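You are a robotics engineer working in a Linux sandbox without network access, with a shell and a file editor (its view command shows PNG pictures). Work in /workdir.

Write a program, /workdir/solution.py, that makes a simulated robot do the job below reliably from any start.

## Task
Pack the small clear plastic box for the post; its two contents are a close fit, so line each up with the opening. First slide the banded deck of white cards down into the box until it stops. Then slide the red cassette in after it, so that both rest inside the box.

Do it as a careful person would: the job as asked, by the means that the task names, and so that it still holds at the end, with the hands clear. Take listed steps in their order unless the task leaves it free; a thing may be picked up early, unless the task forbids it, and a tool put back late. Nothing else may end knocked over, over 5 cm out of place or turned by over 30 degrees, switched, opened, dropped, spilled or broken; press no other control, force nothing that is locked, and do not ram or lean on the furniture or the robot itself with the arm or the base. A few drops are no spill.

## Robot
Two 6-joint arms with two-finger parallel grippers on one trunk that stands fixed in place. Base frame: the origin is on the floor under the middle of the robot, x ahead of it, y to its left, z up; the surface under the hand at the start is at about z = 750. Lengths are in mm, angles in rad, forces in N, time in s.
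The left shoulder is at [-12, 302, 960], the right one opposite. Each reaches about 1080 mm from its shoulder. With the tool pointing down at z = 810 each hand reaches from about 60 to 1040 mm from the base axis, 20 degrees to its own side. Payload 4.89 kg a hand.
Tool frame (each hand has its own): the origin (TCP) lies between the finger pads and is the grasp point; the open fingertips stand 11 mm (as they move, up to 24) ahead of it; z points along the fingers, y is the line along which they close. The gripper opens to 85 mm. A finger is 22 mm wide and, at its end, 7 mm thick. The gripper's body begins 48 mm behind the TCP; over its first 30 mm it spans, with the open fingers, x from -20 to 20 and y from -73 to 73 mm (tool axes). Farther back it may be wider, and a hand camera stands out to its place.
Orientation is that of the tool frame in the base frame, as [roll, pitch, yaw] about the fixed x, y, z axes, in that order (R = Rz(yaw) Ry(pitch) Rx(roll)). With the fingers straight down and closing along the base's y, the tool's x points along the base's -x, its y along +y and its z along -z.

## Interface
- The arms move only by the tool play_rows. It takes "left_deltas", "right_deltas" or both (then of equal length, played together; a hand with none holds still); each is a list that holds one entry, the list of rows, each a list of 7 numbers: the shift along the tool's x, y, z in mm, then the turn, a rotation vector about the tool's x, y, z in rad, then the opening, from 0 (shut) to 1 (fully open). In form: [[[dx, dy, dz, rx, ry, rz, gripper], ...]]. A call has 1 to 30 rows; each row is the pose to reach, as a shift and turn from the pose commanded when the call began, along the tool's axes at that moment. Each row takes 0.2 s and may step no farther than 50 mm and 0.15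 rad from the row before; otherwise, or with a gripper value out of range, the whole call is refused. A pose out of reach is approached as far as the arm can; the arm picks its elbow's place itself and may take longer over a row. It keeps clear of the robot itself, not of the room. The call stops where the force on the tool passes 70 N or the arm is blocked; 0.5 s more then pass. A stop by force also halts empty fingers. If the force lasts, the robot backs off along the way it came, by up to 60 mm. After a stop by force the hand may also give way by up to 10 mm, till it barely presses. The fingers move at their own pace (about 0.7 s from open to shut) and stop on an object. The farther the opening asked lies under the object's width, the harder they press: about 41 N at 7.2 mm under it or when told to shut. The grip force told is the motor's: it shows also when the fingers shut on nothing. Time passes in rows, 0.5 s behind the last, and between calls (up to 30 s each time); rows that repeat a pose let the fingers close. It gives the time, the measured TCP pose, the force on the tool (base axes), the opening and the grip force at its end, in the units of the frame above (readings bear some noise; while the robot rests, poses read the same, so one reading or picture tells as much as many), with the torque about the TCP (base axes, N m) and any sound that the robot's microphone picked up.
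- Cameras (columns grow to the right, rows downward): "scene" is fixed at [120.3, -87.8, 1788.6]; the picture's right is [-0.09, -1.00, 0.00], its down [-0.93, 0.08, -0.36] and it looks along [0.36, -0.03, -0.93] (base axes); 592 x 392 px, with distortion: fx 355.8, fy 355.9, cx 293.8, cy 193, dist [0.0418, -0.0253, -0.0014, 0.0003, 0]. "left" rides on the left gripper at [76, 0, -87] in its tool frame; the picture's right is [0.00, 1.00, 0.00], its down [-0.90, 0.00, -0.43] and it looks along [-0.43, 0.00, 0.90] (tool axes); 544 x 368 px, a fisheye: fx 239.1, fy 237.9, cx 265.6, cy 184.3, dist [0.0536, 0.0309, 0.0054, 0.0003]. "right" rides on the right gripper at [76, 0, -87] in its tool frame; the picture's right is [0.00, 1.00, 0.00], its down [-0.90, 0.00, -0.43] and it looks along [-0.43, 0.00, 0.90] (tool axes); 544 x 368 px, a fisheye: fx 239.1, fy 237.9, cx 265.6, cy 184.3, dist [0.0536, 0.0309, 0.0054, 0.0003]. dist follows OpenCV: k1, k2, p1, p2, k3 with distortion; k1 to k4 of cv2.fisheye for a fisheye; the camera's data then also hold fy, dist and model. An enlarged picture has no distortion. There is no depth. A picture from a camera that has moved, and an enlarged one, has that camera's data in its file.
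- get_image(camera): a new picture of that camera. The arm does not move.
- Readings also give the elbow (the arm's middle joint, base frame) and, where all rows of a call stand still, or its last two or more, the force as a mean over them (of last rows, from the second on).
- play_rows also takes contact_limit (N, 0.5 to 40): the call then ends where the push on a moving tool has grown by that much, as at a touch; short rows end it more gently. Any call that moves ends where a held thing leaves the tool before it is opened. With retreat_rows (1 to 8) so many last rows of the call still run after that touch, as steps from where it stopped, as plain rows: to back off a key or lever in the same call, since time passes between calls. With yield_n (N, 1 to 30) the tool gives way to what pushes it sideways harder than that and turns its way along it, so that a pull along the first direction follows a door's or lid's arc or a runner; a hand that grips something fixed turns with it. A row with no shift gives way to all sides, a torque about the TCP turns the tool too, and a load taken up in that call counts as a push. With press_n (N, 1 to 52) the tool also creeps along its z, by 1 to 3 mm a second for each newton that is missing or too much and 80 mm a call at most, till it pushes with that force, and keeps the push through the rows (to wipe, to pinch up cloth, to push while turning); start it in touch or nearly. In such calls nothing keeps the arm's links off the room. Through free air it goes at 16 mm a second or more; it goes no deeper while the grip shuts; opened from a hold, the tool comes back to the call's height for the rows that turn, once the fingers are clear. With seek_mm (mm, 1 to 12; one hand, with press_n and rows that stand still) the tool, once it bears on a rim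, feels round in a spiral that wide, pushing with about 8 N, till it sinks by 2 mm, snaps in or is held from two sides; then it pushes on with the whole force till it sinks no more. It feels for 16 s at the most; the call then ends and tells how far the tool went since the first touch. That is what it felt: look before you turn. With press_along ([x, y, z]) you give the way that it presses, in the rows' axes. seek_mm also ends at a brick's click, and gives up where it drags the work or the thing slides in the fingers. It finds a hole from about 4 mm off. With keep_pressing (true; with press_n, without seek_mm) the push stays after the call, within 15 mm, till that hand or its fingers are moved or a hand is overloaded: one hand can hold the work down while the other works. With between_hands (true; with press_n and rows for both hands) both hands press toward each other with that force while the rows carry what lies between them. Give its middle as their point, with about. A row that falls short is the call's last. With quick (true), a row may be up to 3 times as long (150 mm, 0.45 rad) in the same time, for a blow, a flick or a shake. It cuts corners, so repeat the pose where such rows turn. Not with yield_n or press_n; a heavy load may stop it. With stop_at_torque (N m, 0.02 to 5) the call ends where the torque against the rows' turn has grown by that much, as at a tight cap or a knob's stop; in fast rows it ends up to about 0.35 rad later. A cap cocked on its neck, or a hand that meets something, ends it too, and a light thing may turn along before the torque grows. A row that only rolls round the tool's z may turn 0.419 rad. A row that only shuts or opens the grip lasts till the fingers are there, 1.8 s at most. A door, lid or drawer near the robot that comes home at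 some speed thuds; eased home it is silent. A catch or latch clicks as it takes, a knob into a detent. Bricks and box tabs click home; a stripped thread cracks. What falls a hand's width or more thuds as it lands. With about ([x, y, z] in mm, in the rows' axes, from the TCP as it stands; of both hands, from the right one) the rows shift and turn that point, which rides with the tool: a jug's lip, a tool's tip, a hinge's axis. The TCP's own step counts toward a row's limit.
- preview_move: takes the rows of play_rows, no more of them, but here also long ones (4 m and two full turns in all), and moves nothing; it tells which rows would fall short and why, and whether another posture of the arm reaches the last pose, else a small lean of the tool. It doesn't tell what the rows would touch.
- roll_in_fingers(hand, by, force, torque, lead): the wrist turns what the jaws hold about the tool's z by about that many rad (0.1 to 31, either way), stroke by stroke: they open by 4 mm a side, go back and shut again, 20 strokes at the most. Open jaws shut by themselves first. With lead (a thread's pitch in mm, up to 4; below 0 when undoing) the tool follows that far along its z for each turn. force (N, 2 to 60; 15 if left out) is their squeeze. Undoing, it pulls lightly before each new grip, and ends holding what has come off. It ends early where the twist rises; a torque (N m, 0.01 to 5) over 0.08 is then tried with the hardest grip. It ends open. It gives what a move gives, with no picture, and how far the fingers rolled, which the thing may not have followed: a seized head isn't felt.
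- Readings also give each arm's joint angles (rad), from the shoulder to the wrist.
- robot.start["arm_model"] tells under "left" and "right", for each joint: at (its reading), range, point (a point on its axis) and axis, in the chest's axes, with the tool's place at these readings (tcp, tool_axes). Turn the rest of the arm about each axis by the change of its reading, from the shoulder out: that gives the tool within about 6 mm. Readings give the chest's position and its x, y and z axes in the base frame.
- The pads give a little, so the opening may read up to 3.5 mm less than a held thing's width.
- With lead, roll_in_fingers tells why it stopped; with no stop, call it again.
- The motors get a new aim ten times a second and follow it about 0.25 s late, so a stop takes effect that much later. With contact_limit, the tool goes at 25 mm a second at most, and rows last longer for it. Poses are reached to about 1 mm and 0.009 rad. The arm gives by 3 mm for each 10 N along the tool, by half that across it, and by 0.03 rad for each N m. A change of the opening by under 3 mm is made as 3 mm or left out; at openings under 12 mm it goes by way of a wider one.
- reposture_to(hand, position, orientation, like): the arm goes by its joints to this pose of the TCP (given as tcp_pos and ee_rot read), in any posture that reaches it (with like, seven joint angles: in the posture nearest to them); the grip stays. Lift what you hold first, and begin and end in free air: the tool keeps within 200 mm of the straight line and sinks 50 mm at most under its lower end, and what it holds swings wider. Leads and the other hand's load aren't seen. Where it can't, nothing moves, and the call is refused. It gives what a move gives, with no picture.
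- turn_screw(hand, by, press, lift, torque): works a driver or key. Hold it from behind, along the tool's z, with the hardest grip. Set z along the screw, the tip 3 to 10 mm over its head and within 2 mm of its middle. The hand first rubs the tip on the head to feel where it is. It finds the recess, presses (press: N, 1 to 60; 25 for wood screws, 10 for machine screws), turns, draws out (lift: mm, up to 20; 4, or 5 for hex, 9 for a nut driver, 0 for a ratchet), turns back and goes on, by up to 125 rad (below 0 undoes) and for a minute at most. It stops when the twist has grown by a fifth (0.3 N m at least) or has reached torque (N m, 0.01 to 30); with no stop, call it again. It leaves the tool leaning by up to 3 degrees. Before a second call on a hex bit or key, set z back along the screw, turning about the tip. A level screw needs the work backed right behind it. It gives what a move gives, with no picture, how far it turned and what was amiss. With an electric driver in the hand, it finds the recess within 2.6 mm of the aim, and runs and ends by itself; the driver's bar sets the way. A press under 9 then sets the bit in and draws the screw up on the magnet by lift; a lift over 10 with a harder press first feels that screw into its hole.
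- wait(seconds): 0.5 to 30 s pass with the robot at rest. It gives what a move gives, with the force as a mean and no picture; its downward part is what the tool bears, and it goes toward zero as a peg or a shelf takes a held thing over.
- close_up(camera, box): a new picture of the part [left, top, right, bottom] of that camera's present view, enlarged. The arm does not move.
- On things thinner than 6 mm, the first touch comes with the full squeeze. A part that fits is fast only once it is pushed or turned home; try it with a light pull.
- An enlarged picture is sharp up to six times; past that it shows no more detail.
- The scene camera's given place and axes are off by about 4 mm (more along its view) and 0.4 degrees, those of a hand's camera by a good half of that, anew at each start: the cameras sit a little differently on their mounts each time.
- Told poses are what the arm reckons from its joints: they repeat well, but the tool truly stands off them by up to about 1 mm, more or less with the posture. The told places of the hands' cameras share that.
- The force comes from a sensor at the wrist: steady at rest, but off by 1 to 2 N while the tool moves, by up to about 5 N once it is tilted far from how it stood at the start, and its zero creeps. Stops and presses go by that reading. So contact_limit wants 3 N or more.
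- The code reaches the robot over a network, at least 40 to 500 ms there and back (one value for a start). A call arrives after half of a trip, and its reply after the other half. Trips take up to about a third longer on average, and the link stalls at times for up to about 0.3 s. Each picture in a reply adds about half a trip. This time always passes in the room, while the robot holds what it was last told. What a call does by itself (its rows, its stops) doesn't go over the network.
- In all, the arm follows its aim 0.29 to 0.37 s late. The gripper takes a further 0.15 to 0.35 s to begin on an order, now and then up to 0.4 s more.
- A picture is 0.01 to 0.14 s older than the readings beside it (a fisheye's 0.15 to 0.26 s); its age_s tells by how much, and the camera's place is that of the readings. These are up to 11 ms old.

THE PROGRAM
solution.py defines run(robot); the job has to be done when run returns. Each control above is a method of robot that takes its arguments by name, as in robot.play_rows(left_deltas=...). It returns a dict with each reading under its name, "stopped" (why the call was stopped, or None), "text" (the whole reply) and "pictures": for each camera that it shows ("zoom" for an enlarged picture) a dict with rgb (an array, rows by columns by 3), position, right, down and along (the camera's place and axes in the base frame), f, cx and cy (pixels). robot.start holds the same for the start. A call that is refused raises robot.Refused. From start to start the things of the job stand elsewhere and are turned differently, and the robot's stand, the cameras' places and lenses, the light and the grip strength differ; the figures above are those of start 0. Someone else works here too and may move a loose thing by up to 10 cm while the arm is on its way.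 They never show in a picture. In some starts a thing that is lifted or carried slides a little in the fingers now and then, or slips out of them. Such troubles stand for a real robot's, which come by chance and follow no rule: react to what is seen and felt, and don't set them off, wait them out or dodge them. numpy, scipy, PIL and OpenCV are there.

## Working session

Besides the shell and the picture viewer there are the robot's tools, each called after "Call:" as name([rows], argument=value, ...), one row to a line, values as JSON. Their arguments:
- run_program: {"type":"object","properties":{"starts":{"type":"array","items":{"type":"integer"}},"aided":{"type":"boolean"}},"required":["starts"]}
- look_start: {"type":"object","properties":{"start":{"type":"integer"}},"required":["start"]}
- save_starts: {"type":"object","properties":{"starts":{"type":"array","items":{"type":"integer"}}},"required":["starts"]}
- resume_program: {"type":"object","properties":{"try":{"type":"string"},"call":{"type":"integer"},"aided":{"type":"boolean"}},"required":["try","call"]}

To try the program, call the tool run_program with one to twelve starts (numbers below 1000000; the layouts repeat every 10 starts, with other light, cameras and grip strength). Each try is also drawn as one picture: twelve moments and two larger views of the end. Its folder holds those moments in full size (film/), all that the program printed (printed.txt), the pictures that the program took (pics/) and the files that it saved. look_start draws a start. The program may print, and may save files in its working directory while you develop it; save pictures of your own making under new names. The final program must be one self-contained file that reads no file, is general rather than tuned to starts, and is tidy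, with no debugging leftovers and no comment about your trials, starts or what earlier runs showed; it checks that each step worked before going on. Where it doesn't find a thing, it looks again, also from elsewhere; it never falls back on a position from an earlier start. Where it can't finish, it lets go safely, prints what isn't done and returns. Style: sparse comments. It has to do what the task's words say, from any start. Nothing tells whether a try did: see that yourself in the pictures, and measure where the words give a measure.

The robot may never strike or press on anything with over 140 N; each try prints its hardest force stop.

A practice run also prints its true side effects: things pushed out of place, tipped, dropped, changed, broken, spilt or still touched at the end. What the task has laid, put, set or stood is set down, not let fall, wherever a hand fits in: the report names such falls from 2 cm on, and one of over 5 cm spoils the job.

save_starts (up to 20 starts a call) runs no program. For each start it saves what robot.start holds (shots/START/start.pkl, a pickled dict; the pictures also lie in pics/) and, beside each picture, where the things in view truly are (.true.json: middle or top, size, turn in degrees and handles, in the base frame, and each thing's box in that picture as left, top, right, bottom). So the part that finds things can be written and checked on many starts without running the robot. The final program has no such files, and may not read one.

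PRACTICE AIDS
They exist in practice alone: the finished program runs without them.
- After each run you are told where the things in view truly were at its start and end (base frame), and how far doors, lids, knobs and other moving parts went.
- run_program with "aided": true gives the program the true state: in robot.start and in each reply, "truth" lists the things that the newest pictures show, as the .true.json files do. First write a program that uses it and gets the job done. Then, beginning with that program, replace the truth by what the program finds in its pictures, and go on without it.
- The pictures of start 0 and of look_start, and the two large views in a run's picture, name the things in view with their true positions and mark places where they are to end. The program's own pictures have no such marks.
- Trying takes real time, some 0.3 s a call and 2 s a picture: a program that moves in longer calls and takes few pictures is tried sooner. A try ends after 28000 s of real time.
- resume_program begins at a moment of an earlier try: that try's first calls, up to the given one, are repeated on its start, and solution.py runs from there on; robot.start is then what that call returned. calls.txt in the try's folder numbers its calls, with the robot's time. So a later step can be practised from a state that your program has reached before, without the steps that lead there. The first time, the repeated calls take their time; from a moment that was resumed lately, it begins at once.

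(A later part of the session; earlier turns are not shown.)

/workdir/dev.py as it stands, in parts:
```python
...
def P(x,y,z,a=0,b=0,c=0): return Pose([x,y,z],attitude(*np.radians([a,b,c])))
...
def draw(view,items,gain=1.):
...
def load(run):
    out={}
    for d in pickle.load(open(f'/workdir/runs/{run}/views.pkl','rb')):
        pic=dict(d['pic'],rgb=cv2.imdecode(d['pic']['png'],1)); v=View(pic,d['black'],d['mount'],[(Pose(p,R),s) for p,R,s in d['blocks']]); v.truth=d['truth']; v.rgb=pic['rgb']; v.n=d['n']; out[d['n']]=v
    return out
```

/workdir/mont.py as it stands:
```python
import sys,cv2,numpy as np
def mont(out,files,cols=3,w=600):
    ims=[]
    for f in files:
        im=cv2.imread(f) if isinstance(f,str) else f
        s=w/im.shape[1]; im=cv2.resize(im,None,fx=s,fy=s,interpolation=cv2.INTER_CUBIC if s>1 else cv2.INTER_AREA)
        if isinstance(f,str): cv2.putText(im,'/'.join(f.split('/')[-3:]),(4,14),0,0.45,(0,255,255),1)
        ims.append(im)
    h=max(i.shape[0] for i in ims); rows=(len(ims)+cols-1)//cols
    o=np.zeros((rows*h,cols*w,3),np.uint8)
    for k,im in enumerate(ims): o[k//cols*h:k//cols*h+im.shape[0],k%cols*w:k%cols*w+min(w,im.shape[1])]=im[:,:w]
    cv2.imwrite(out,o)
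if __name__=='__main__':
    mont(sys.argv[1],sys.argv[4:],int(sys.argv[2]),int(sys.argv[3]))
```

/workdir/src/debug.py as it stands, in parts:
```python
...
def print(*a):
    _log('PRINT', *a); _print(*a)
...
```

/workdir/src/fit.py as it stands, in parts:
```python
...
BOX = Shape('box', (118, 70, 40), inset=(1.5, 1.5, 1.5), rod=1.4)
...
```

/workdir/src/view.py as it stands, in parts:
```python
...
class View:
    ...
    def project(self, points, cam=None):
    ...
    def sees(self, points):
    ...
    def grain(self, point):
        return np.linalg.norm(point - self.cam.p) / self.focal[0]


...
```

Call:
run_program(starts=[70,71,73,77], aided=true)

```text
start 70: the program ran to its end; ended at 786 s after 389 calls; force stops 0; side effects: none; picture: runs/017_start70/film.png
truly, at the start (base frame, mm): banded card deck middle [343.0, 55.0, 755.0], turned -24.0 degrees; clear card box top [762.0, -358.0, 784.0], turned -110.0 degrees; cassette middle [430.0, -417.0, 755.0], turned 29.0 degrees; fourth octave f key middle [626.0, -35.0, 799.0], turned to -0.0 degrees (shut 0.0, open 3.0); fourth octave g key middle [628.0, -60.0, 799.0], turned to -0.0 degrees (shut 0.0, open 3.0); fourth octave e key middle [627.0, -15.0, 799.0], turned to -0.0 degrees (shut 0.0, open 3.0); fourth octave a key middle [629.0, -86.0, 799.0], turned to -0.0 degrees (shut 0.0, open 3.0); fourth octave f sharp key middle [660.0, -45.0, 804.0], turned to -0.0 degrees (shut 0.0, open 3.0); fourth octave d key middle [628.0, 11.0, 799.0], turned to -0.0 degrees (shut 0.0, open 3.0); fourth octave g sharp key middle [661.0, -72.0, 804.0], turned to -0.0 degrees (shut 0.0, open 3.0); fourth octave d sharp key middle [659.0, -3.0, 804.0], turned to -0.0 degrees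 (shut 0.0, open 3.0); fourth octave b key middle [628.0, -111.0, 799.0], turned to -0.0 degrees (shut 0.0, open 3.0); fourth octave c key middle [626.0, 37.0, 799.0], turned to -0.0 degrees (shut 0.0, open 3.0); fourth octave a sharp key middle [661.0, -100.0, 804.0], turned to -0.0 degrees (shut 0.0, open 3.0); fourth octave c sharp key middle [659.0, 26.0, 804.0], turned to -0.0 degrees (shut 0.0, open 3.0); fifth octave c key middle [637.0, -133.0, 799.0], turned to -0.0 degrees (shut 0.0, open 3.0)
truly, at the end (base frame, mm): banded card deck middle [343.0, 55.0, 755.0], turned -24.0 degrees; clear card box top [762.0, -358.0, 784.0], turned -110.0 degrees; cassette middle [430.0, -417.0, 755.0], turned 29.0 degrees; mug middle [595.0, -380.0, 803.0], turned 110.0 degrees; second octave f key middle [619.0, 301.0, 799.0], turned to -0.0 degrees (shut 0.0, open 3.0); second octave e key middle [620.0, 320.0, 799.0], turned to -0.0 degrees (shut 0.0, open 3.0); second octave g key middle [621.0, 275.0, 799.0], turned to -0.0 degrees (shut 0.0, open 3.0); second octave d key middle [621.0, 346.0, 799.0], turned to -0.0 degrees (shut 0.0, open 3.0); second octave c key middle [619.0, 373.0, 799.0], turned to -0.0 degrees (shut 0.0, open 3.0); second octave a key middle [622.0, 250.0, 799.0], turned to -0.0 degrees (shut 0.0, open 3.0); first octave b key middle [617.0, 392.0, 799.0], turned to -0.0 degrees (shut 0.0, open 3.0); second octave b key middle [621.0, 224.0, 799.0], turned to -0.0 degrees (shut 0.0, open 3.0); first octave a key middle [618.0, 417.0, 799.0], turned to -0.0 degrees (shut 0.0, open 3.0); second octave d sharp key middle [652.0, 333.0, 804.0], turned to -0.0 degrees (shut 0.0, open 3.0); third octave c key middle [623.0, 205.0, 799.0], turned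 to -0.0 degrees (shut 0.0, open 3.0); second octave f sharp key middle [653.0, 291.0, 804.0], turned to -0.0 degrees (shut 0.0, open 3.0)
truly, parts that move: fourth octave f key turns from 0 (shut) to 3 (open) degrees: -0 at the start, -0 to -0 on the way, -0 at the end; fourth octave g key turns from 0 (shut) to 3 (open) degrees: -0 at the start, -0 to -0 on the way, -0 at the end; fourth octave e key turns from 0 (shut) to 3 (open) degrees: -0 at the start, -0 to -0 on the way, -0 at the end; fourth octave a key turns from 0 (shut) to 3 (open) degrees: -0 at the start, -0 to -0 on the way, -0 at the end; fourth octave f sharp key turns from 0 (shut) to 3 (open) degrees: -0 at the start, -0 to -0 on the way, -0 at the end; fourth octave d key turns from 0 (shut) to 3 (open) degrees: -0 at the start, -0 to -0 on the way, -0 at the end; fourth octave g sharp key turns from 0 (shut) to 3 (open) degrees: -0 at the start, -0 to -0 on the way, -0 at the end; fourth octave d sharp key turns from 0 (shut) to 3 (open) degrees: -0 at the start, -0 to -0 on the way, -0 at the end
the box was not found
the box was not found
the box was not found
the box was not found
the box was not found
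the box was not found
the box was not found
the box was not found
the box was not found
the box was not found
the box was not found
the box was not found
the box was not found
the box was not found
not done: the deck is not in the box
not done: the cassette is not in the box

start 71: the program ran to its end; ended at 655 s after 340 calls; force stops 0; side effects: none; picture: runs/017_start71/film.png
truly, at the start (base frame, mm): banded card deck middle [401.0, -9.0, 755.0], turned 87.0 degrees; clear card box top [812.0, -358.0, 784.0], turned -110.0 degrees; cassette middle [421.0, -342.0, 755.0], turned -15.0 degrees; fourth octave e key middle [677.0, -15.0, 799.0], turned to -0.0 degrees (shut 0.0, open 3.0); fourth octave d key middle [678.0, 11.0, 799.0], turned to -0.0 degrees (shut 0.0, open 3.0); fourth octave f key middle [676.0, -35.0, 799.0], turned to -0.0 degrees (shut 0.0, open 3.0); fourth octave c key middle [676.0, 37.0, 799.0], turned to -0.0 degrees (shut 0.0, open 3.0); third octave b key middle [674.0, 57.0, 799.0], turned to -0.0 degrees (shut 0.0, open 3.0); fourth octave g key middle [678.0, -60.0, 799.0], turned to -0.0 degrees (shut 0.0, open 3.0); third octave a key middle [675.0, 82.0, 799.0], turned to -0.0 degrees (shut 0.0, open 3.0); fourth octave a key middle [679.0, -86.0, 799.0], turned to -0.0 degrees (shut 0.0, open 3.0); fourth octave d sharp key middle [709.0, -3.0, 804.0], turned to -0.0 degrees (shut 0.0, open 3.0); third octave g key middle [675.0, 108.0, 799.0], turned to -0.0 degrees (shut 0.0, open 3.0); fourth octave c sharp key middle [709.0, 26.0, 804.0], turned to -0.0 degrees (shut 0.0, open 3.0); fourth octave b key middle [678.0, -111.0, 799.0], turned to -0.0 degrees (shut 0.0, open 3.0); fourth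 octave f sharp key middle [710.0, -45.0, 804.0], turned to -0.0 degrees (shut 0.0, open 3.0)
truly, at the end (base frame, mm): banded card deck middle [401.0, -9.0, 755.0], turned 87.0 degrees; clear card box top [812.0, -358.0, 784.0], turned -110.0 degrees; cassette middle [421.0, -342.0, 755.0], turned -15.0 degrees; mug middle [645.0, -380.0, 803.0], turned 110.0 degrees; first octave b key middle [667.0, 392.0, 799.0], turned to -0.0 degrees (shut 0.0, open 3.0); first octave a key middle [668.0, 417.0, 799.0], turned to -0.0 degrees (shut 0.0, open 3.0); second octave c key middle [669.0, 373.0, 799.0], turned to -0.0 degrees (shut 0.0, open 3.0); first octave g key middle [668.0, 443.0, 799.0], turned to -0.0 degrees (shut 0.0, open 3.0); first octave f key middle [666.0, 469.0, 799.0], turned to -0.0 degrees (shut 0.0, open 3.0); second octave d key middle [671.0, 347.0, 799.0], turned to -0.0 degrees (shut 0.0, open 3.0); first octave e key middle [667.0, 488.0, 799.0], turned to -0.0 degrees (shut 0.0, open 3.0); second octave e key middle [670.0, 320.0, 799.0], turned to -0.0 degrees (shut 0.0, open 3.0); second octave f key middle [669.0, 301.0, 799.0], turned to -0.0 degrees (shut 0.0, open 3.0); first octave d key middle [667.0, 514.0, 799.0], turned to -0.0 degrees (shut 0.0, open 3.0); first octave a sharp key middle [701.0, 404.0, 804.0], turned to -0.0 degrees (shut 0.0, open 3.0); coaster middle [645.0, -380.0, 753.0], turned -90.0 degrees
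truly, parts that move: fourth octave e key turns from 0 (shut) to 3 (open) degrees: -0 at the start, -0 to -0 on the way, -0 at the end; fourth octave d key turns from 0 (shut) to 3 (open) degrees: -0 at the start, -0 to -0 on the way, -0 at the end; fourth octave f key turns from 0 (shut) to 3 (open) degrees: -0 at the start, -0 to -0 on the way, -0 at the end; fourth octave c key turns from 0 (shut) to 3 (open) degrees: -0 at the start, -0 to -0 on the way, -0 at the end; third octave b key turns from 0 (shut) to 3 (open) degrees: -0 at the start, -0 to -0 on the way, -0 at the end; fourth octave g key turns from 0 (shut) to 3 (open) degrees: -0 at the start, -0 to -0 on the way, -0 at the end; third octave a key turns from 0 (shut) to 3 (open) degrees: -0 at the start, -0 to -0 on the way, -0 at the end; fourth octave a key turns from 0 (shut) to 3 (open) degrees: -0 at the start, -0 to -0 on the way, -0 at the end
the box was not found
the box was not found
the box was not found
the box was not found
the box was not found
the box was not found
the box was not found
the box was not found
the box was not found
the box was not found
the box was not found
the box was not found
the box was not found
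the box was not found
not done: the deck is not in the box
not done: the cassette is not in the box

start 73: the program ran to its end; ended at 655 s after 344 calls; force stops 0; side effects: none; picture: runs/017_start73/film.png
truly, at the start (base frame, mm): banded card deck middle [340.0, -46.0, 755.0], turned 58.0 degrees; clear card box top [762.0, -358.0, 784.0], turned -110.0 degrees; cassette middle [489.0, -179.0, 755.0], turned -112.0 degrees; fourth octave e key middle [627.0, -15.0, 799.0], turned to -0.0 degrees (shut 0.0, open 3.0); fourth octave f key middle [626.0, -35.0, 799.0], turned to -0.0 degrees (shut 0.0, open 3.0); fourth octave d key middle [628.0, 11.0, 799.0], turned to -0.0 degrees (shut 0.0, open 3.0); fourth octave g key middle [628.0, -60.0, 799.0], turned to -0.0 degrees (shut 0.0, open 3.0); fourth octave c key middle [626.0, 37.0, 799.0], turned to -0.0 degrees (shut 0.0, open 3.0); fourth octave d sharp key middle [659.0, -3.0, 804.0], turned to -0.0 degrees (shut 0.0, open 3.0); fourth octave f sharp key middle [660.0, -45.0, 804.0], turned to -0.0 degrees (shut 0.0, open 3.0); fourth octave a key middle [629.0, -86.0, 799.0], turned to -0.0 degrees (shut 0.0, open 3.0); fourth octave c sharp key middle [659.0, 26.0, 804.0], turned to -0.0 degrees (shut 0.0, open 3.0); third octave b key middle [624.0, 57.0, 799.0], turned to -0.0 degrees (shut 0.0, open 3.0); fourth octave g sharp key middle [661.0, -72.0, 804.0], turned to -0.0 degrees (shut 0.0, open 3.0); fourth octave b key middle [628.0, -111.0, 799.0], turned to -0.0 degrees (shut 0.0, open 3.0); fourth octave a sharp key middle [662.0, -100.0, 804.0], turned to -0.0 degrees (shut 0.0, open 3.0)
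truly, at the end (base frame, mm): banded card deck middle [762.0, -359.0, 827.0], turned -80.0 degrees; clear card box top [762.0, -358.0, 784.0], turned -110.0 degrees; cassette middle [489.0, -179.0, 755.0], turned -112.0 degrees; mug middle [595.0, -380.0, 803.0], turned 110.0 degrees; first octave b key middle [617.0, 392.0, 799.0], turned to -0.0 degrees (shut 0.0, open 3.0); first octave a key middle [618.0, 417.0, 799.0], turned to -0.0 degrees (shut 0.0, open 3.0); second octave c key middle [619.0, 373.0, 799.0], turned to -0.0 degrees (shut 0.0, open 3.0); first octave g key middle [618.0, 443.0, 799.0], turned to -0.0 degrees (shut 0.0, open 3.0); first octave f key middle [616.0, 469.0, 799.0], turned to -0.0 degrees (shut 0.0, open 3.0); second octave d key middle [621.0, 347.0, 799.0], turned to -0.0 degrees (shut 0.0, open 3.0); second octave e key middle [620.0, 320.0, 799.0], turned to -0.0 degrees (shut 0.0, open 3.0); first octave e key middle [617.0, 488.0, 799.0], turned to -0.0 degrees (shut 0.0, open 3.0); second octave f key middle [619.0, 301.0, 799.0], turned to -0.0 degrees (shut 0.0, open 3.0); first octave a sharp key middle [651.0, 404.0, 804.0], turned to -0.0 degrees (shut 0.0, open 3.0); first octave g sharp key middle [650.0, 431.0, 804.0], turned to -0.0 degrees (shut 0.0, open 3.0); first octave d key middle [617.0, 514.0, 799.0], turned to -0.0 degrees (shut 0.0, open 3.0)
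truly, parts that move: fourth octave e key turns from 0 (shut) to 3 (open) degrees: -0 at the start, -0 to -0 on the way, -0 at the end; fourth octave f key turns from 0 (shut) to 3 (open) degrees: -0 at the start, -0 to -0 on the way, -0 at the end; fourth octave d key turns from 0 (shut) to 3 (open) degrees: -0 at the start, -0 to -0 on the way, -0 at the end; fourth octave g key turns from 0 (shut) to 3 (open) degrees: -0 at the start, -0 to -0 on the way, -0 at the end; fourth octave c key turns from 0 (shut) to 3 (open) degrees: -0 at the start, -0 to -0 on the way, -0 at the end; fourth octave d sharp key turns from 0 (shut) to 3 (open) degrees: -0 at the start, -0 to -0 on the way, -0 at the end; fourth octave f sharp key turns from 0 (shut) to 3 (open) degrees: -0 at the start, -0 to -0 on the way, -0 at the end; fourth octave a key turns from 0 (shut) to 3 (open) degrees: -0 at the start, -0 to -0 on the way, -0 at the end
the box is not where it was
the box was not found
the box was not found
the box was not found
the box was not found
the box was not found
the box was not found
the box was not found
the box was not found
the box was not found
the box was not found
the box was not found
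the box was not found
not done: the deck is not in the box
not done: the cassette is not in the box

start 77: the program ran to its end; ended at 367 s after 165 calls; force stops 0; side effects: none; picture: runs/017_start77/film.png
truly, at the start (base frame, mm): banded card deck middle [481.0, 75.0, 755.0], turned -107.0 degrees; clear card box top [812.0, -358.0, 784.0], turned -110.0 degrees; cassette middle [437.0, -345.0, 755.0], turned -175.0 degrees; third octave b key middle [674.0, 57.0, 799.0], turned to -0.0 degrees (shut 0.0, open 3.0); third octave a key middle [675.0, 82.0, 799.0], turned to -0.0 degrees (shut 0.0, open 3.0); fourth octave c key middle [676.0, 37.0, 799.0], turned to -0.0 degrees (shut 0.0, open 3.0); third octave a sharp key middle [708.0, 68.0, 804.0], turned to -0.0 degrees (shut 0.0, open 3.0); third octave g key middle [675.0, 108.0, 799.0], turned to -0.0 degrees (shut 0.0, open 3.0); third octave g sharp key middle [707.0, 96.0, 804.0], turned to -0.0 degrees (shut 0.0, open 3.0); fourth octave c sharp key middle [709.0, 26.0, 804.0], turned to -0.0 degrees (shut 0.0, open 3.0); fourth octave d key middle [678.0, 11.0, 799.0], turned to -0.0 degrees (shut 0.0, open 3.0); third octave f sharp key middle [707.0, 123.0, 804.0], turned to -0.0 degrees (shut 0.0, open 3.0); third octave f key middle [673.0, 133.0, 799.0], turned to -0.0 degrees (shut 0.0, open 3.0); fourth octave d sharp key middle [709.0, -3.0, 804.0], turned to -0.0 degrees (shut 0.0, open 3.0); fourth octave e key middle [677.0, -15.0, 799.0], turned to -0.0 degrees (shut 0.0, open 3.0); third octave e key middle [674.0, 153.0, 799.0], turned to -0.0 degrees (shut 0.0, open 3.0)
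truly, at the end (base frame, mm): banded card deck middle [810.0, -360.0, 791.0], turned -108.0 degrees; clear card box top [810.0, -354.0, 784.0], turned -108.0 degrees; cassette middle [810.0, -353.0, 801.0], turned 72.0 degrees; mug middle [645.0, -380.0, 803.0], turned 110.0 degrees; first octave b key middle [667.0, 392.0, 799.0], turned to -0.0 degrees (shut 0.0, open 3.0); first octave a key middle [668.0, 417.0, 799.0], turned to -0.0 degrees (shut 0.0, open 3.0); second octave c key middle [669.0, 373.0, 799.0], turned to -0.0 degrees (shut 0.0, open 3.0); first octave g key middle [668.0, 443.0, 799.0], turned to -0.0 degrees (shut 0.0, open 3.0); first octave f key middle [666.0, 469.0, 799.0], turned to -0.0 degrees (shut 0.0, open 3.0); second octave d key middle [671.0, 347.0, 799.0], turned to -0.0 degrees (shut 0.0, open 3.0); first octave e key middle [667.0, 488.0, 799.0], turned to -0.0 degrees (shut 0.0, open 3.0); second octave e key middle [670.0, 320.0, 799.0], turned to -0.0 degrees (shut 0.0, open 3.0); second octave f key middle [669.0, 301.0, 799.0], turned to -0.0 degrees (shut 0.0, open 3.0); first octave d key middle [667.0, 514.0, 799.0], turned to -0.0 degrees (shut 0.0, open 3.0); first octave a sharp key middle [701.0, 404.0, 804.0], turned to -0.0 degrees (shut 0.0, open 3.0); first octave g sharp key middle [700.0, 431.0, 804.0], turned to -0.0 degrees (shut 0.0, open 3.0)
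truly, parts that move: third octave b key turns from 0 (shut) to 3 (open) degrees: -0 at the start, -0 to -0 on the way, -0 at the end; third octave a key turns from 0 (shut) to 3 (open) degrees: -0 at the start, -0 to -0 on the way, -0 at the end; fourth octave c key turns from 0 (shut) to 3 (open) degrees: -0 at the start, -0 to -0 on the way, -0 at the end; third octave a sharp key turns from 0 (shut) to 3 (open) degrees: -0 at the start, -0 to -0 on the way, -0 at the end; third octave g key turns from 0 (shut) to 3 (open) degrees: -0 at the start, -0 to -0 on the way, -0 at the end; third octave g sharp key turns from 0 (shut) to 3 (open) degrees: -0 at the start, -0 to -0 on the way, -0 at the end; fourth octave c sharp key turns from 0 (shut) to 3 (open) degrees: -0 at the start, -0 to -0 on the way, -0 at the end; fourth octave d key turns from 0 (shut) to 3 (open) degrees: -0 at the start, -0 to -0 on the way, -0 at the end
the deck is not where it was
the deck slipped out of the fingers
the cassette slipped out of the fingers
the cassette does not go in as it is held
the deck is in the box
the cassette is in the box
```

```bash
cd /workdir && for s in 70 71; do grep "box" runs/017_start$s/log.txt | head -12 | cut -c1-170; done; echo; sed -n '/SPOIL/,$p' runs/017_start73/log.txt | head -24 | cut -c1-170; echo; sed -n '/SPOIL/,$p' runs/017_start77/log.txt | grep -v "spot\|via" | cut -c1-190
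```

```text
[7 t=8]   spot box #3,4,5,6 1 780 0.30(1052.1 361.6 797.3 | 95.3 0.0 0.0) 0.24(752.9 -354.9 799.8 | 69.8 0.0 0.0)
[8 t=8]   spot box #8 1 110 0.36(1068.5 315.6 822.4 | 94.5 0.0 0.0) 0.35(1064.1 344.1 826.5 | 94.7 0.0 0.0)
[8 t=8]   spot box #7 1 350 0.29(48.0 -424.0 769.2 | 80.6 0.0 0.0) 0.28(-20.9 -395.8 770.5 | 97.4 0.0 0.0)
[16 t=29]   spot box #12,13,14,15 1 780 0.31(1058.2 369.8 783.3 | 94.6 0.0 0.0) 0.24(752.9 -354.9 799.6 | 69.8 0.0 0.0)
[17 t=29]   spot box #17 1 110 0.30(1031.1 380.6 805.1 | 94.7 0.0 0.0) 0.26(1092.3 350.0 765.0 | 94.8 0.0 0.0)
[17 t=29]   spot box #16 1 350 0.38(667.8 -294.1 769.4 | 98.7 0.0 0.0) 0.24(158.0 -435.6 770.8 | 91.7 0.0 0.0)
[23 t=39]   spot box #19,20,21,22 1 780 0.32(1052.3 362.7 796.2 | 95.7 0.0 0.0) 0.24(752.9 -355.0 799.5 | 69.8 0.0 0.0)
[24 t=39]   spot box #24 1 110 0.37(1066.0 315.9 827.2 | 94.6 0.0 0.0) 0.35(1032.6 350.6 807.2 | 94.8 0.0 0.0)
[24 t=39]   spot box #23 1 350 0.17(697.1 116.1 770.0 | 89.9 0.0 0.0) 0.17(703.4 192.1 768.6 | 2.5 0.0 0.0)
[24 t=39] PRINT the box was not found
[30 t=48]   spot box #26,27,28,29 1 780 0.33(1052.0 362.0 797.0 | 95.6 0.0 0.0) 0.24(753.0 -355.0 799.3 | 69.8 0.0 0.0)
[31 t=48]   spot box #31 1 110 0.38(1069.4 316.1 820.4 | 94.3 0.0 0.0) 0.35(1032.6 350.6 807.1 | 94.8 0.0 0.0)
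[7 t=8]   spot box #3,4,5,6 1 780 0.26(693.2 -104.8 822.1 | 1.1 0.0 0.0) 0.23(812.8 -356.3 791.4 | 69.6 0.0 0.0)
[8 t=8]   spot box #8 1 110 0.24(693.1 -121.3 822.2 | 1.8 0.0 0.0) 0.21(705.8 -103.9 830.6 | 0.9 0.0 0.0)
[8 t=8]   spot box #7 1 350 0.10(56.6 -409.9 770.1 | 74.7 0.0 0.0) 0.07(573.4 36.4 769.5 | 170.5 0.0 0.0)
[16 t=29]   spot box #12,13,14,15 1 780 0.36(707.2 -32.7 808.8 | 0.4 0.0 0.0) 0.28(726.6 266.6 791.8 | 91.0 0.0 0.0)
[17 t=29]   spot box #17 1 110 0.16(705.7 -53.2 818.2 | 1.0 0.0 0.0) 0.16(730.5 -54.5 793.6 | 91.0 0.0 0.0)
[18 t=29]   spot box #18 1 110 0.20(710.7 269.2 787.4 | 90.9 0.0 0.0) 0.17(699.6 283.5 835.7 | 0.8 0.0 0.0)
[18 t=29]   spot box #16 1 350 0.07(760.0 -614.7 769.6 | 18.5 0.0 0.0) 0.05(767.0 -196.5 770.1 | 170.0 0.0 0.0)
[24 t=39]   spot box #20,21,22,23 1 780 0.24(726.5 265.8 793.5 | 91.0 0.0 0.0) 0.24(812.7 -356.1 792.3 | 69.6 0.0 0.0)
[24 t=39]   spot box #24 1 350 0.15(813.6 73.8 769.3 | 172.9 0.0 0.0) 0.11(835.8 93.4 769.1 | 169.9 0.0 0.0)
[24 t=39] PRINT the box was not found
[30 t=48]   spot box #26,27,28,29 1 780 0.27(693.2 -104.8 822.1 | 1.1 0.0 0.0) 0.24(812.7 -356.0 792.4 | 69.6 0.0 0.0)
[31 t=48]   spot box #31 1 110 0.44(727.3 -65.1 833.7 | 1.1 0.0 0.0) 0.23(693.1 -121.4 820.5 | 1.8 0.0 0.0)

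[42 t=91] SPOIL deck (0, 0, 30, 4, 0, 3)
[44 t=96] feel None (769.5 -397.5 853.0 | 99.7 4.2 -0.0) goal (769.2 -397.4 853.4 | 99.8 4.3 -0.0) [-0.5, 0.7, 0.1] wrist [ 649. -500. 1092.]
[50 t=106]   spot deck #48,50 1 150 0.82(762.6 -359.3 826.6 | -80.9 -0.6 2.5) 0.81(762.7 -359.3 826.7 | -80.8 -0.6 1.3)
[50 t=106] locate right deck (762.7 -359.3 826.7 | -80.7 0.0 0.0) sup 0.81 TRUE [762.0, -359.0, 827.0] -80.0 0
[50 t=106] PRINT the box is not where it was
[54 t=113]   spot box #52,54 1 150 0.38(763.6 -357.0 799.7 | 69.8 0.0 0.0) 0.27(775.9 -393.5 794.2 | 159.1 0.0 0.0)
[54 t=113]   spot box #52,54 9 150 0.36(762.0 -357.5 808.3 | 70.8 0.0 0.0) 0.30(761.7 -357.9 839.8 | 70.2 0.0 0.0)
[54 t=113]   spot box #52,54 0 150 
[60 t=120]   spot box #56,57,58,59 1 780 0.47(761.4 -357.5 802.7 | 69.9 0.0 0.0) 0.42(-121.8 18.0 787.0 | 143.6 0.0 0.0)
[61 t=120]   spot box #61 1 110 0.48(760.5 -357.6 805.4 | 69.9 0.0 0.0) 0.17(774.2 -388.0 807.3 | 160.2 0.0 0.0)
[62 t=120]   spot box #62 1 110 0.34(-112.9 11.7 806.1 | 145.6 0.0 0.0)
[63 t=120]   spot box #63 1 110 0.29(1142.5 -20.2 779.1 | 113.4 0.0 0.0) 0.12(1153.6 50.2 770.1 | 9.8 0.0 0.0)
[67 t=134]   spot box #65,67 1 150 0.38(762.4 -358.3 801.7 | 69.8 0.0 0.0) 0.16(776.6 -388.9 800.3 | 160.3 0.0 0.0)
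[67 t=134]   spot box #65,67 9 150 0.38(762.3 -358.3 801.6 | 69.8 0.0 0.0) 0.38(762.3 -358.3 801.7 | 69.8 0.0 0.0)
[67 t=134]   spot box #65,67 0 150 
[67 t=134] PRINT the box was not found
[73 t=141]   spot box #69,70,71,72 1 780 0.44(766.3 -359.3 787.0 | 69.5 0.0 0.0) 0.42(-111.1 9.7 811.6 | 149.3 0.0 0.0)
[74 t=141]   spot box #74 1 110 0.49(760.2 -357.4 806.6 | 69.8 0.0 0.0) 0.31(750.4 -353.7 803.3 | 69.7 0.0 0.0)
[75 t=141]   spot box #75 1 110 0.38(-113.9 12.2 840.1 | 145.5 0.0 0.0) 0.34(-107.4 8.1 817.8 | 145.8 0.0 0.0)
[76 t=141]   spot box #76 1 110 0.51(1119.7 68.8 804.3 | 23.7 0.0 0.0) 0.39(1100.6 60.3 797.2 | 23.7 0.0 0.0)
[80 t=158]   spot box #78,80 1 150 0.29(1116.2 -13.6 795.5 | 107.7 0.0 0.0) 0.22(1121.3 -31.9 793.8 | 104.6 0.0 0.0)
[80 t=158]   spot box #78,80 9 150 0.26(1131.2 7.3 767.7 | 98.8 0.0 0.0) 0.26(1135.2 30.7 846.7 | 6.1 0.0 0.0)
[80 t=158]   spot box #78,80 0 150 
[86 t=168]   spot box #82,83,84,85 1 780 0.46(761.4 -357.5 802.5 | 69.9 0.0 0.0) 0.17(-116.6 10.9 785.8 | 143.5 0.0 0.0)

[60 t=135] SPOIL deck (20, -4, 5, 10, 0, 30)
[62 t=140] feel None (811.6 -378.2 891.4 | 74.6 1.7 -0.1) goal (811.9 -378.6 891.6 | 74.8 1.6 -0.1) [0.1, 0.7, -0.1] wrist [ 699. -493. 1134.]
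[68 t=150] locate right deck (813.6 -362.5 791.3 | -109.9 0.0 0.0) sup 0.72 TRUE [813.0, -362.0, 791.0] -110.0 0
[68 t=150] track #66,68 (813.4 -356.3 801.9 | 70.4 0.0 0.0) sup 0.53 TRUE [813.0, -356.0, 784.0] -109.0 
[68 t=150] inside True (-5.8 -2.2 -10.6 | 179.7 0.0 0.0) dz 0.9
[72 t=163] locate right cassette (437.4 -345.0 754.9 | -175.2 0.0 0.0) sup 0.76 TRUE [437.0, -345.0, 755.0] -175.0 0
[76 t=174] feel None (399.7 -348.2 770.5 | 4.7 0.1 0.0) goal (399.3 -348.4 770.7 | 4.7 0.0 0.0) [0.2, 0.1, 0.7] wrist [ 277. -461. 1013.]
[79 t=178] hold #79 sup 0.68 grip (-39.4 0.4 15.9 | -0.0 0.3 -0.3) item (438.8 -345.1 765.4 | -175.2 0.2 -0.3) low 760.4 TRUE [437.0, -345.0, 765.0] -175.0 0
[80 t=183]   STOP stopped in row 17 (right hand): the held thing left the tool [514.7, -262.2, 889.0] [-0.2, 0.1, -0.1] 8.9
[80 t=183]   text heard: thud [514.7, -262.2, 889.0] [-3.131, -0.032, -1.915]
[80 t=183] PRINT the cassette slipped out of the fingers
[84 t=190] locate right cassette (462.9 -201.0 754.6 | -111.4 0.0 0.0) sup 0.75 TRUE [463.0, -202.0, 755.0] -111.0 0
[88 t=201] feel None (476.8 -166.0 770.1 | -111.2 -0.3 0.0) goal (476.8 -165.9 770.4 | -111.4 0.0 0.0) [0.2, 0.6, 0.4] wrist [ 417. -321. 1012.]
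[91 t=205] hold #91 sup 0.64 grip (-39.2 -0.1 14.8 | 0.3 -1.1 0.3) item (462.4 -202.5 764.8 | -111.5 0.7 -0.3) low 759.3 TRUE [463.0, -202.0, 765.0] -111.0 0
[94 t=215] hold #94 sup 0.65 grip (-42.1 0.8 16.6 | 0.3 -7.2 0.1) item (822.3 -335.6 868.1 | 70.8 13.8 0.1) low 851.5 TRUE [821.0, -336.0, 868.0] 71.0 14
[94 t=215] SPOIL cassette (3, 2, 6, 4, 0, 3)
[96 t=220] feel None (801.7 -392.1 852.4 | 76.8 -3.1 -0.0) goal (802.1 -392.3 852.6 | 76.6 -3.2 0.1) [0.4, 0.2, 0.0] wrist [ 678. -521. 1094.]
[102 t=231] locate right cassette (810.6 -354.7 825.7 | 75.7 0.0 0.0) sup 0.66 TRUE [810.0, -354.0, 826.0] 76.0 0
[102 t=231] track #100,102 (813.5 -356.3 801.9 | 70.6 0.0 0.0) sup 0.46 TRUE [813.0, -356.0, 784.0] -109.0 
[102 t=231] inside False (0.5 3.2 23.8 | 5.2 0.0 0.0) dz 25.1
[106 t=242] feel None (819.1 -317.3 842.7 | -103.8 0.2 -0.2) goal (818.9 -317.2 841.7 | -103.9 0.0 0.0) [0.2, 0.0, 0.7] wrist [ 714. -448. 1085.]
[109 t=246] hold #109 sup 0.67 grip (-40.0 -0.1 16.5 | 0.5 -0.4 -0.3) item (809.3 -356.1 835.7 | 75.7 -0.3 -0.3) low 830.5 TRUE [810.0, -355.0, 836.0] 76.0 0
[112 t=255] hold #112 sup 0.68 grip (-44.4 0.6 17.1 | 0.5 -11.2 -0.8) item (821.2 -336.8 865.1 | -109.1 -19.1 -0.3) low 844.1 TRUE [820.0, -338.0, 865.0] -109.0 19
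[112 t=255] track #112 (816.7 -357.3 802.1 | 70.5 0.0 0.0) sup 0.71 TRUE [813.0, -356.0, 784.0] -109.0 
[114 t=260]   STOP stopped in row 9 (right hand): touch [807.5, -392.0, 871.5] [-0.1, 0.0, 0.6] 63.6
[114 t=260] feel None (807.5 -392.0 871.5 | 69.1 4.8 8.1) goal (804.8 -390.9 842.9 | 70.9 5.3 -0.7) [-0.1, 0.0, 0.6] wrist [ 731. -506. 1126.]
[115 t=260] hold #115 sup 0.67 grip (-42.9 0.6 17.4 | 0.2 -10.6 -1.0) item (817.7 -356.5 843.5 | -109.4 -15.3 -9.3) low 820.8 TRUE [817.0, -357.0, 843.0] -109.0 17
[118 t=263] hold #118 sup 0.67 grip (-42.7 0.8 17.3 | 0.4 -10.6 -1.0) item (823.9 -337.3 873.6 | -109.9 -8.2 -0.1) low 861.6 TRUE [823.0, -338.0, 873.0] -110.0 8
[118 t=263] track #118 (813.6 -356.3 802.1 | 70.5 0.0 0.0) sup 0.62 TRUE [813.0, -356.0, 784.0] -109.0 
[120 t=269]   STOP stopped in row 14 (right hand): touch [796.7, -386.2, 868.9] [0.6, 0.6, -0.2] 63.6
[120 t=269] feel None (796.7 -386.2 868.9 | 72.0 6.6 -6.6) goal (801.1 -387.4 843.3 | 70.8 6.4 -0.9) [0.6, 0.6, -0.2] wrist [ 667. -476. 1099.]
[121 t=269] hold #121 sup 0.68 grip (-44.6 1.1 17.6 | 0.5 -14.0 -1.2) item (811.6 -353.7 837.0 | -109.9 -20.5 6.0) low 812.0 TRUE [810.0, -355.0, 837.0] -110.0 21
[124 t=273] hold #124 sup 0.66 grip (-43.7 1.0 17.6 | 0.3 -13.7 -0.9) item (820.7 -336.2 874.2 | -109.6 -7.6 0.7) low 862.5 TRUE [820.0, -337.0, 874.0] -109.0 8
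[124 t=273] track #124 (814.7 -356.2 801.8 | 71.3 0.0 0.0) sup 0.68 TRUE [811.0, -355.0, 784.0] -108.0 
[126 t=277]   STOP stopped in row 8 (right hand): touch [804.5, -389.8, 871.6] [-0.6, -0.1, 3.1] 63.6
[126 t=277] feel None (804.5 -389.8 871.6 | 69.5 1.7 7.9) goal (802.9 -389.4 842.2 | 71.6 2.3 -0.8) [-0.6, -0.1, 3.1] wrist [ 721. -513. 1125.]
[127 t=277] hold #127 sup 0.68 grip (-45.1 0.9 17.1 | 0.5 -14.1 -1.1) item (815.2 -352.5 842.9 | -108.7 -15.7 -9.2) low 820.0 TRUE [814.0, -354.0, 843.0] -109.0 17
[130 t=281] hold #130 sup 0.67 grip (-44.4 1.1 18.2 | 0.4 -15.9 -0.9) item (821.4 -337.0 871.6 | -109.0 -9.8 0.5) low 858.1 TRUE [820.0, -337.0, 871.0] -109.0 10
[130 t=281] track #130 (812.1 -355.2 801.8 | 71.3 0.0 0.0) sup 0.63 TRUE [811.0, -355.0, 784.0] -109.0 
[132 t=287]   STOP stopped in row 16 (right hand): touch [797.3, -387.5, 865.1] [0.3, 0.0, -0.3] 63.6
[132 t=287] feel None (797.3 -387.5 865.1 | 72.5 -0.7 -4.7) goal (799.0 -388.9 842.1 | 71.6 -0.4 -0.8) [0.3, 0.0, -0.3] wrist [ 660. -503. 1098.]
[133 t=287] hold #133 sup 0.71 grip (-45.2 1.1 17.7 | 0.5 -15.5 -1.0) item (812.3 -351.1 836.6 | -109.0 -14.7 4.0) low 817.1 TRUE [811.0, -353.0, 837.0] -109.0 15
[135 t=290] PRINT the cassette does not go in as it is held
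[137 t=294] hold #137 sup 0.72 grip (-44.8 1.0 17.8 | 0.5 -15.7 -0.8) item (559.0 -240.8 766.6 | -108.8 -0.1 0.3) low 761.6 TRUE [558.0, -242.0, 766.0] -109.0 1
[138 t=297]   STOP stopped in row 8 (right hand): touch [543.6, -283.6, 773.9] [0.1, -0.6, 1.3] 63.6
[138 t=297] feel None (543.6 -283.6 773.9 | 71.6 -15.5 -1.0) goal (543.5 -282.8 770.9 | 71.7 -15.6 -1.1) [0.1, -0.6, 1.3] wrist [ 403. -464. 1000.]
[144 t=308] locate right cassette (557.9 -242.9 756.3 | -109.1 0.0 0.0) sup 0.71 TRUE [557.0, -242.0, 755.0] -109.0 0
[149 t=326] feel None (569.3 -205.7 770.9 | -109.0 0.0 -0.2) goal (569.7 -205.8 770.6 | -108.9 0.0 0.0) [-0.2, 0.1, 0.4] wrist [ 492. -354. 1013.]
[152 t=330] hold #152 sup 0.65 grip (-39.8 -0.3 15.5 | -0.2 -0.6 0.2) item (556.8 -243.2 765.0 | -108.9 0.6 -0.4) low 759.4 TRUE [557.0, -243.0, 765.0] -109.0 0
[155 t=340] hold #155 sup 0.69 grip (-41.4 0.8 16.2 | 0.1 -3.9 0.3) item (820.9 -334.5 871.4 | 71.1 11.2 -0.5) low 856.7 TRUE [819.0, -335.0, 871.0] 71.0 11
[155 t=340] track #155 (811.4 -354.7 801.9 | 71.9 0.0 0.0) sup 0.67 TRUE [811.0, -355.0, 784.0] -108.0 
[157 t=349] feel None (800.7 -383.8 844.1 | 72.2 14.4 0.5) goal (800.3 -384.3 843.8 | 72.0 14.6 0.4) [0.1, 0.2, 0.8] wrist [ 714. -456. 1086.]
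[158 t=349] hold #158 sup 0.63 grip (-41.2 0.8 16.8 | 0.1 -3.9 0.5) item (811.9 -351.9 815.2 | 72.0 18.3 -0.0) low 795.0 TRUE [811.0, -352.0, 815.0] 72.0 18
[164 t=360] locate right cassette (811.1 -353.5 800.7 | 71.8 0.0 0.0) sup 0.64 TRUE [810.0, -353.0, 801.0] 72.0 0
[164 t=360] track #162,164 (810.5 -354.3 801.6 | 72.2 0.0 0.0) sup 0.46 TRUE [810.0, -354.0, 784.0] -108.0 
[164 t=360] inside True (1.0 -0.3 -1.0 | -0.4 0.0 0.0) dz 0.3
[165 t=367] PRINT the deck is in the box
[165 t=367] PRINT the cassette is in the box
[165 t=367] END real 388 cpu 37
```

```bash
cd /workdir && python3 - <<'E'
from dev import *
def crop(v,p,r=60,k=5):
    u=v.project(p).astype(int); im=v.rgb[max(u[1]-r,0):u[1]+r,max(u[0]-r,0):u[0]+r,::-1]
    return cv2.resize(im,(450,450),interpolation=cv2.INTER_CUBIC)
row=[]
for run,T in (('017_start70',[762,-358,802]),('017_start71',[812,-358,802]),('017_start73',[762,-358,802]),('017_start77',[812,-358,802])):
    V=load(run); T=np.array(T,float)
    vs=[V[n] for n in (3,4,5,6) if V[n].sees(T[None])[0]]
    print(run,[v.n for v in vs],vs[0].rgb.shape,vs[0].grain(T))
    row.append(crop(vs[0],T))
V=load('017_start77')
r2=[cv2.resize(draw(V[112],[(BOX,P(816.7,-357.3,802.1,70.5))]),(900,610)),cv2.resize(draw(V[112],[(BOX,P(813.5,-356.3,802.1,70.5))]),(900,610))]
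cv2.imwrite('/tmp/a.png',np.vstack([np.hstack(row),np.hstack(r2)]))
E
```

```text
017_start70 [6] (393, 592, 3) 1.747559636571545
017_start71 [4] (393, 592, 3) 1.259328569151114
017_start73 [6] (393, 592, 3) 1.2207514124561436
017_start77 [3] (393, 592, 3) 1.4676028147409956
```

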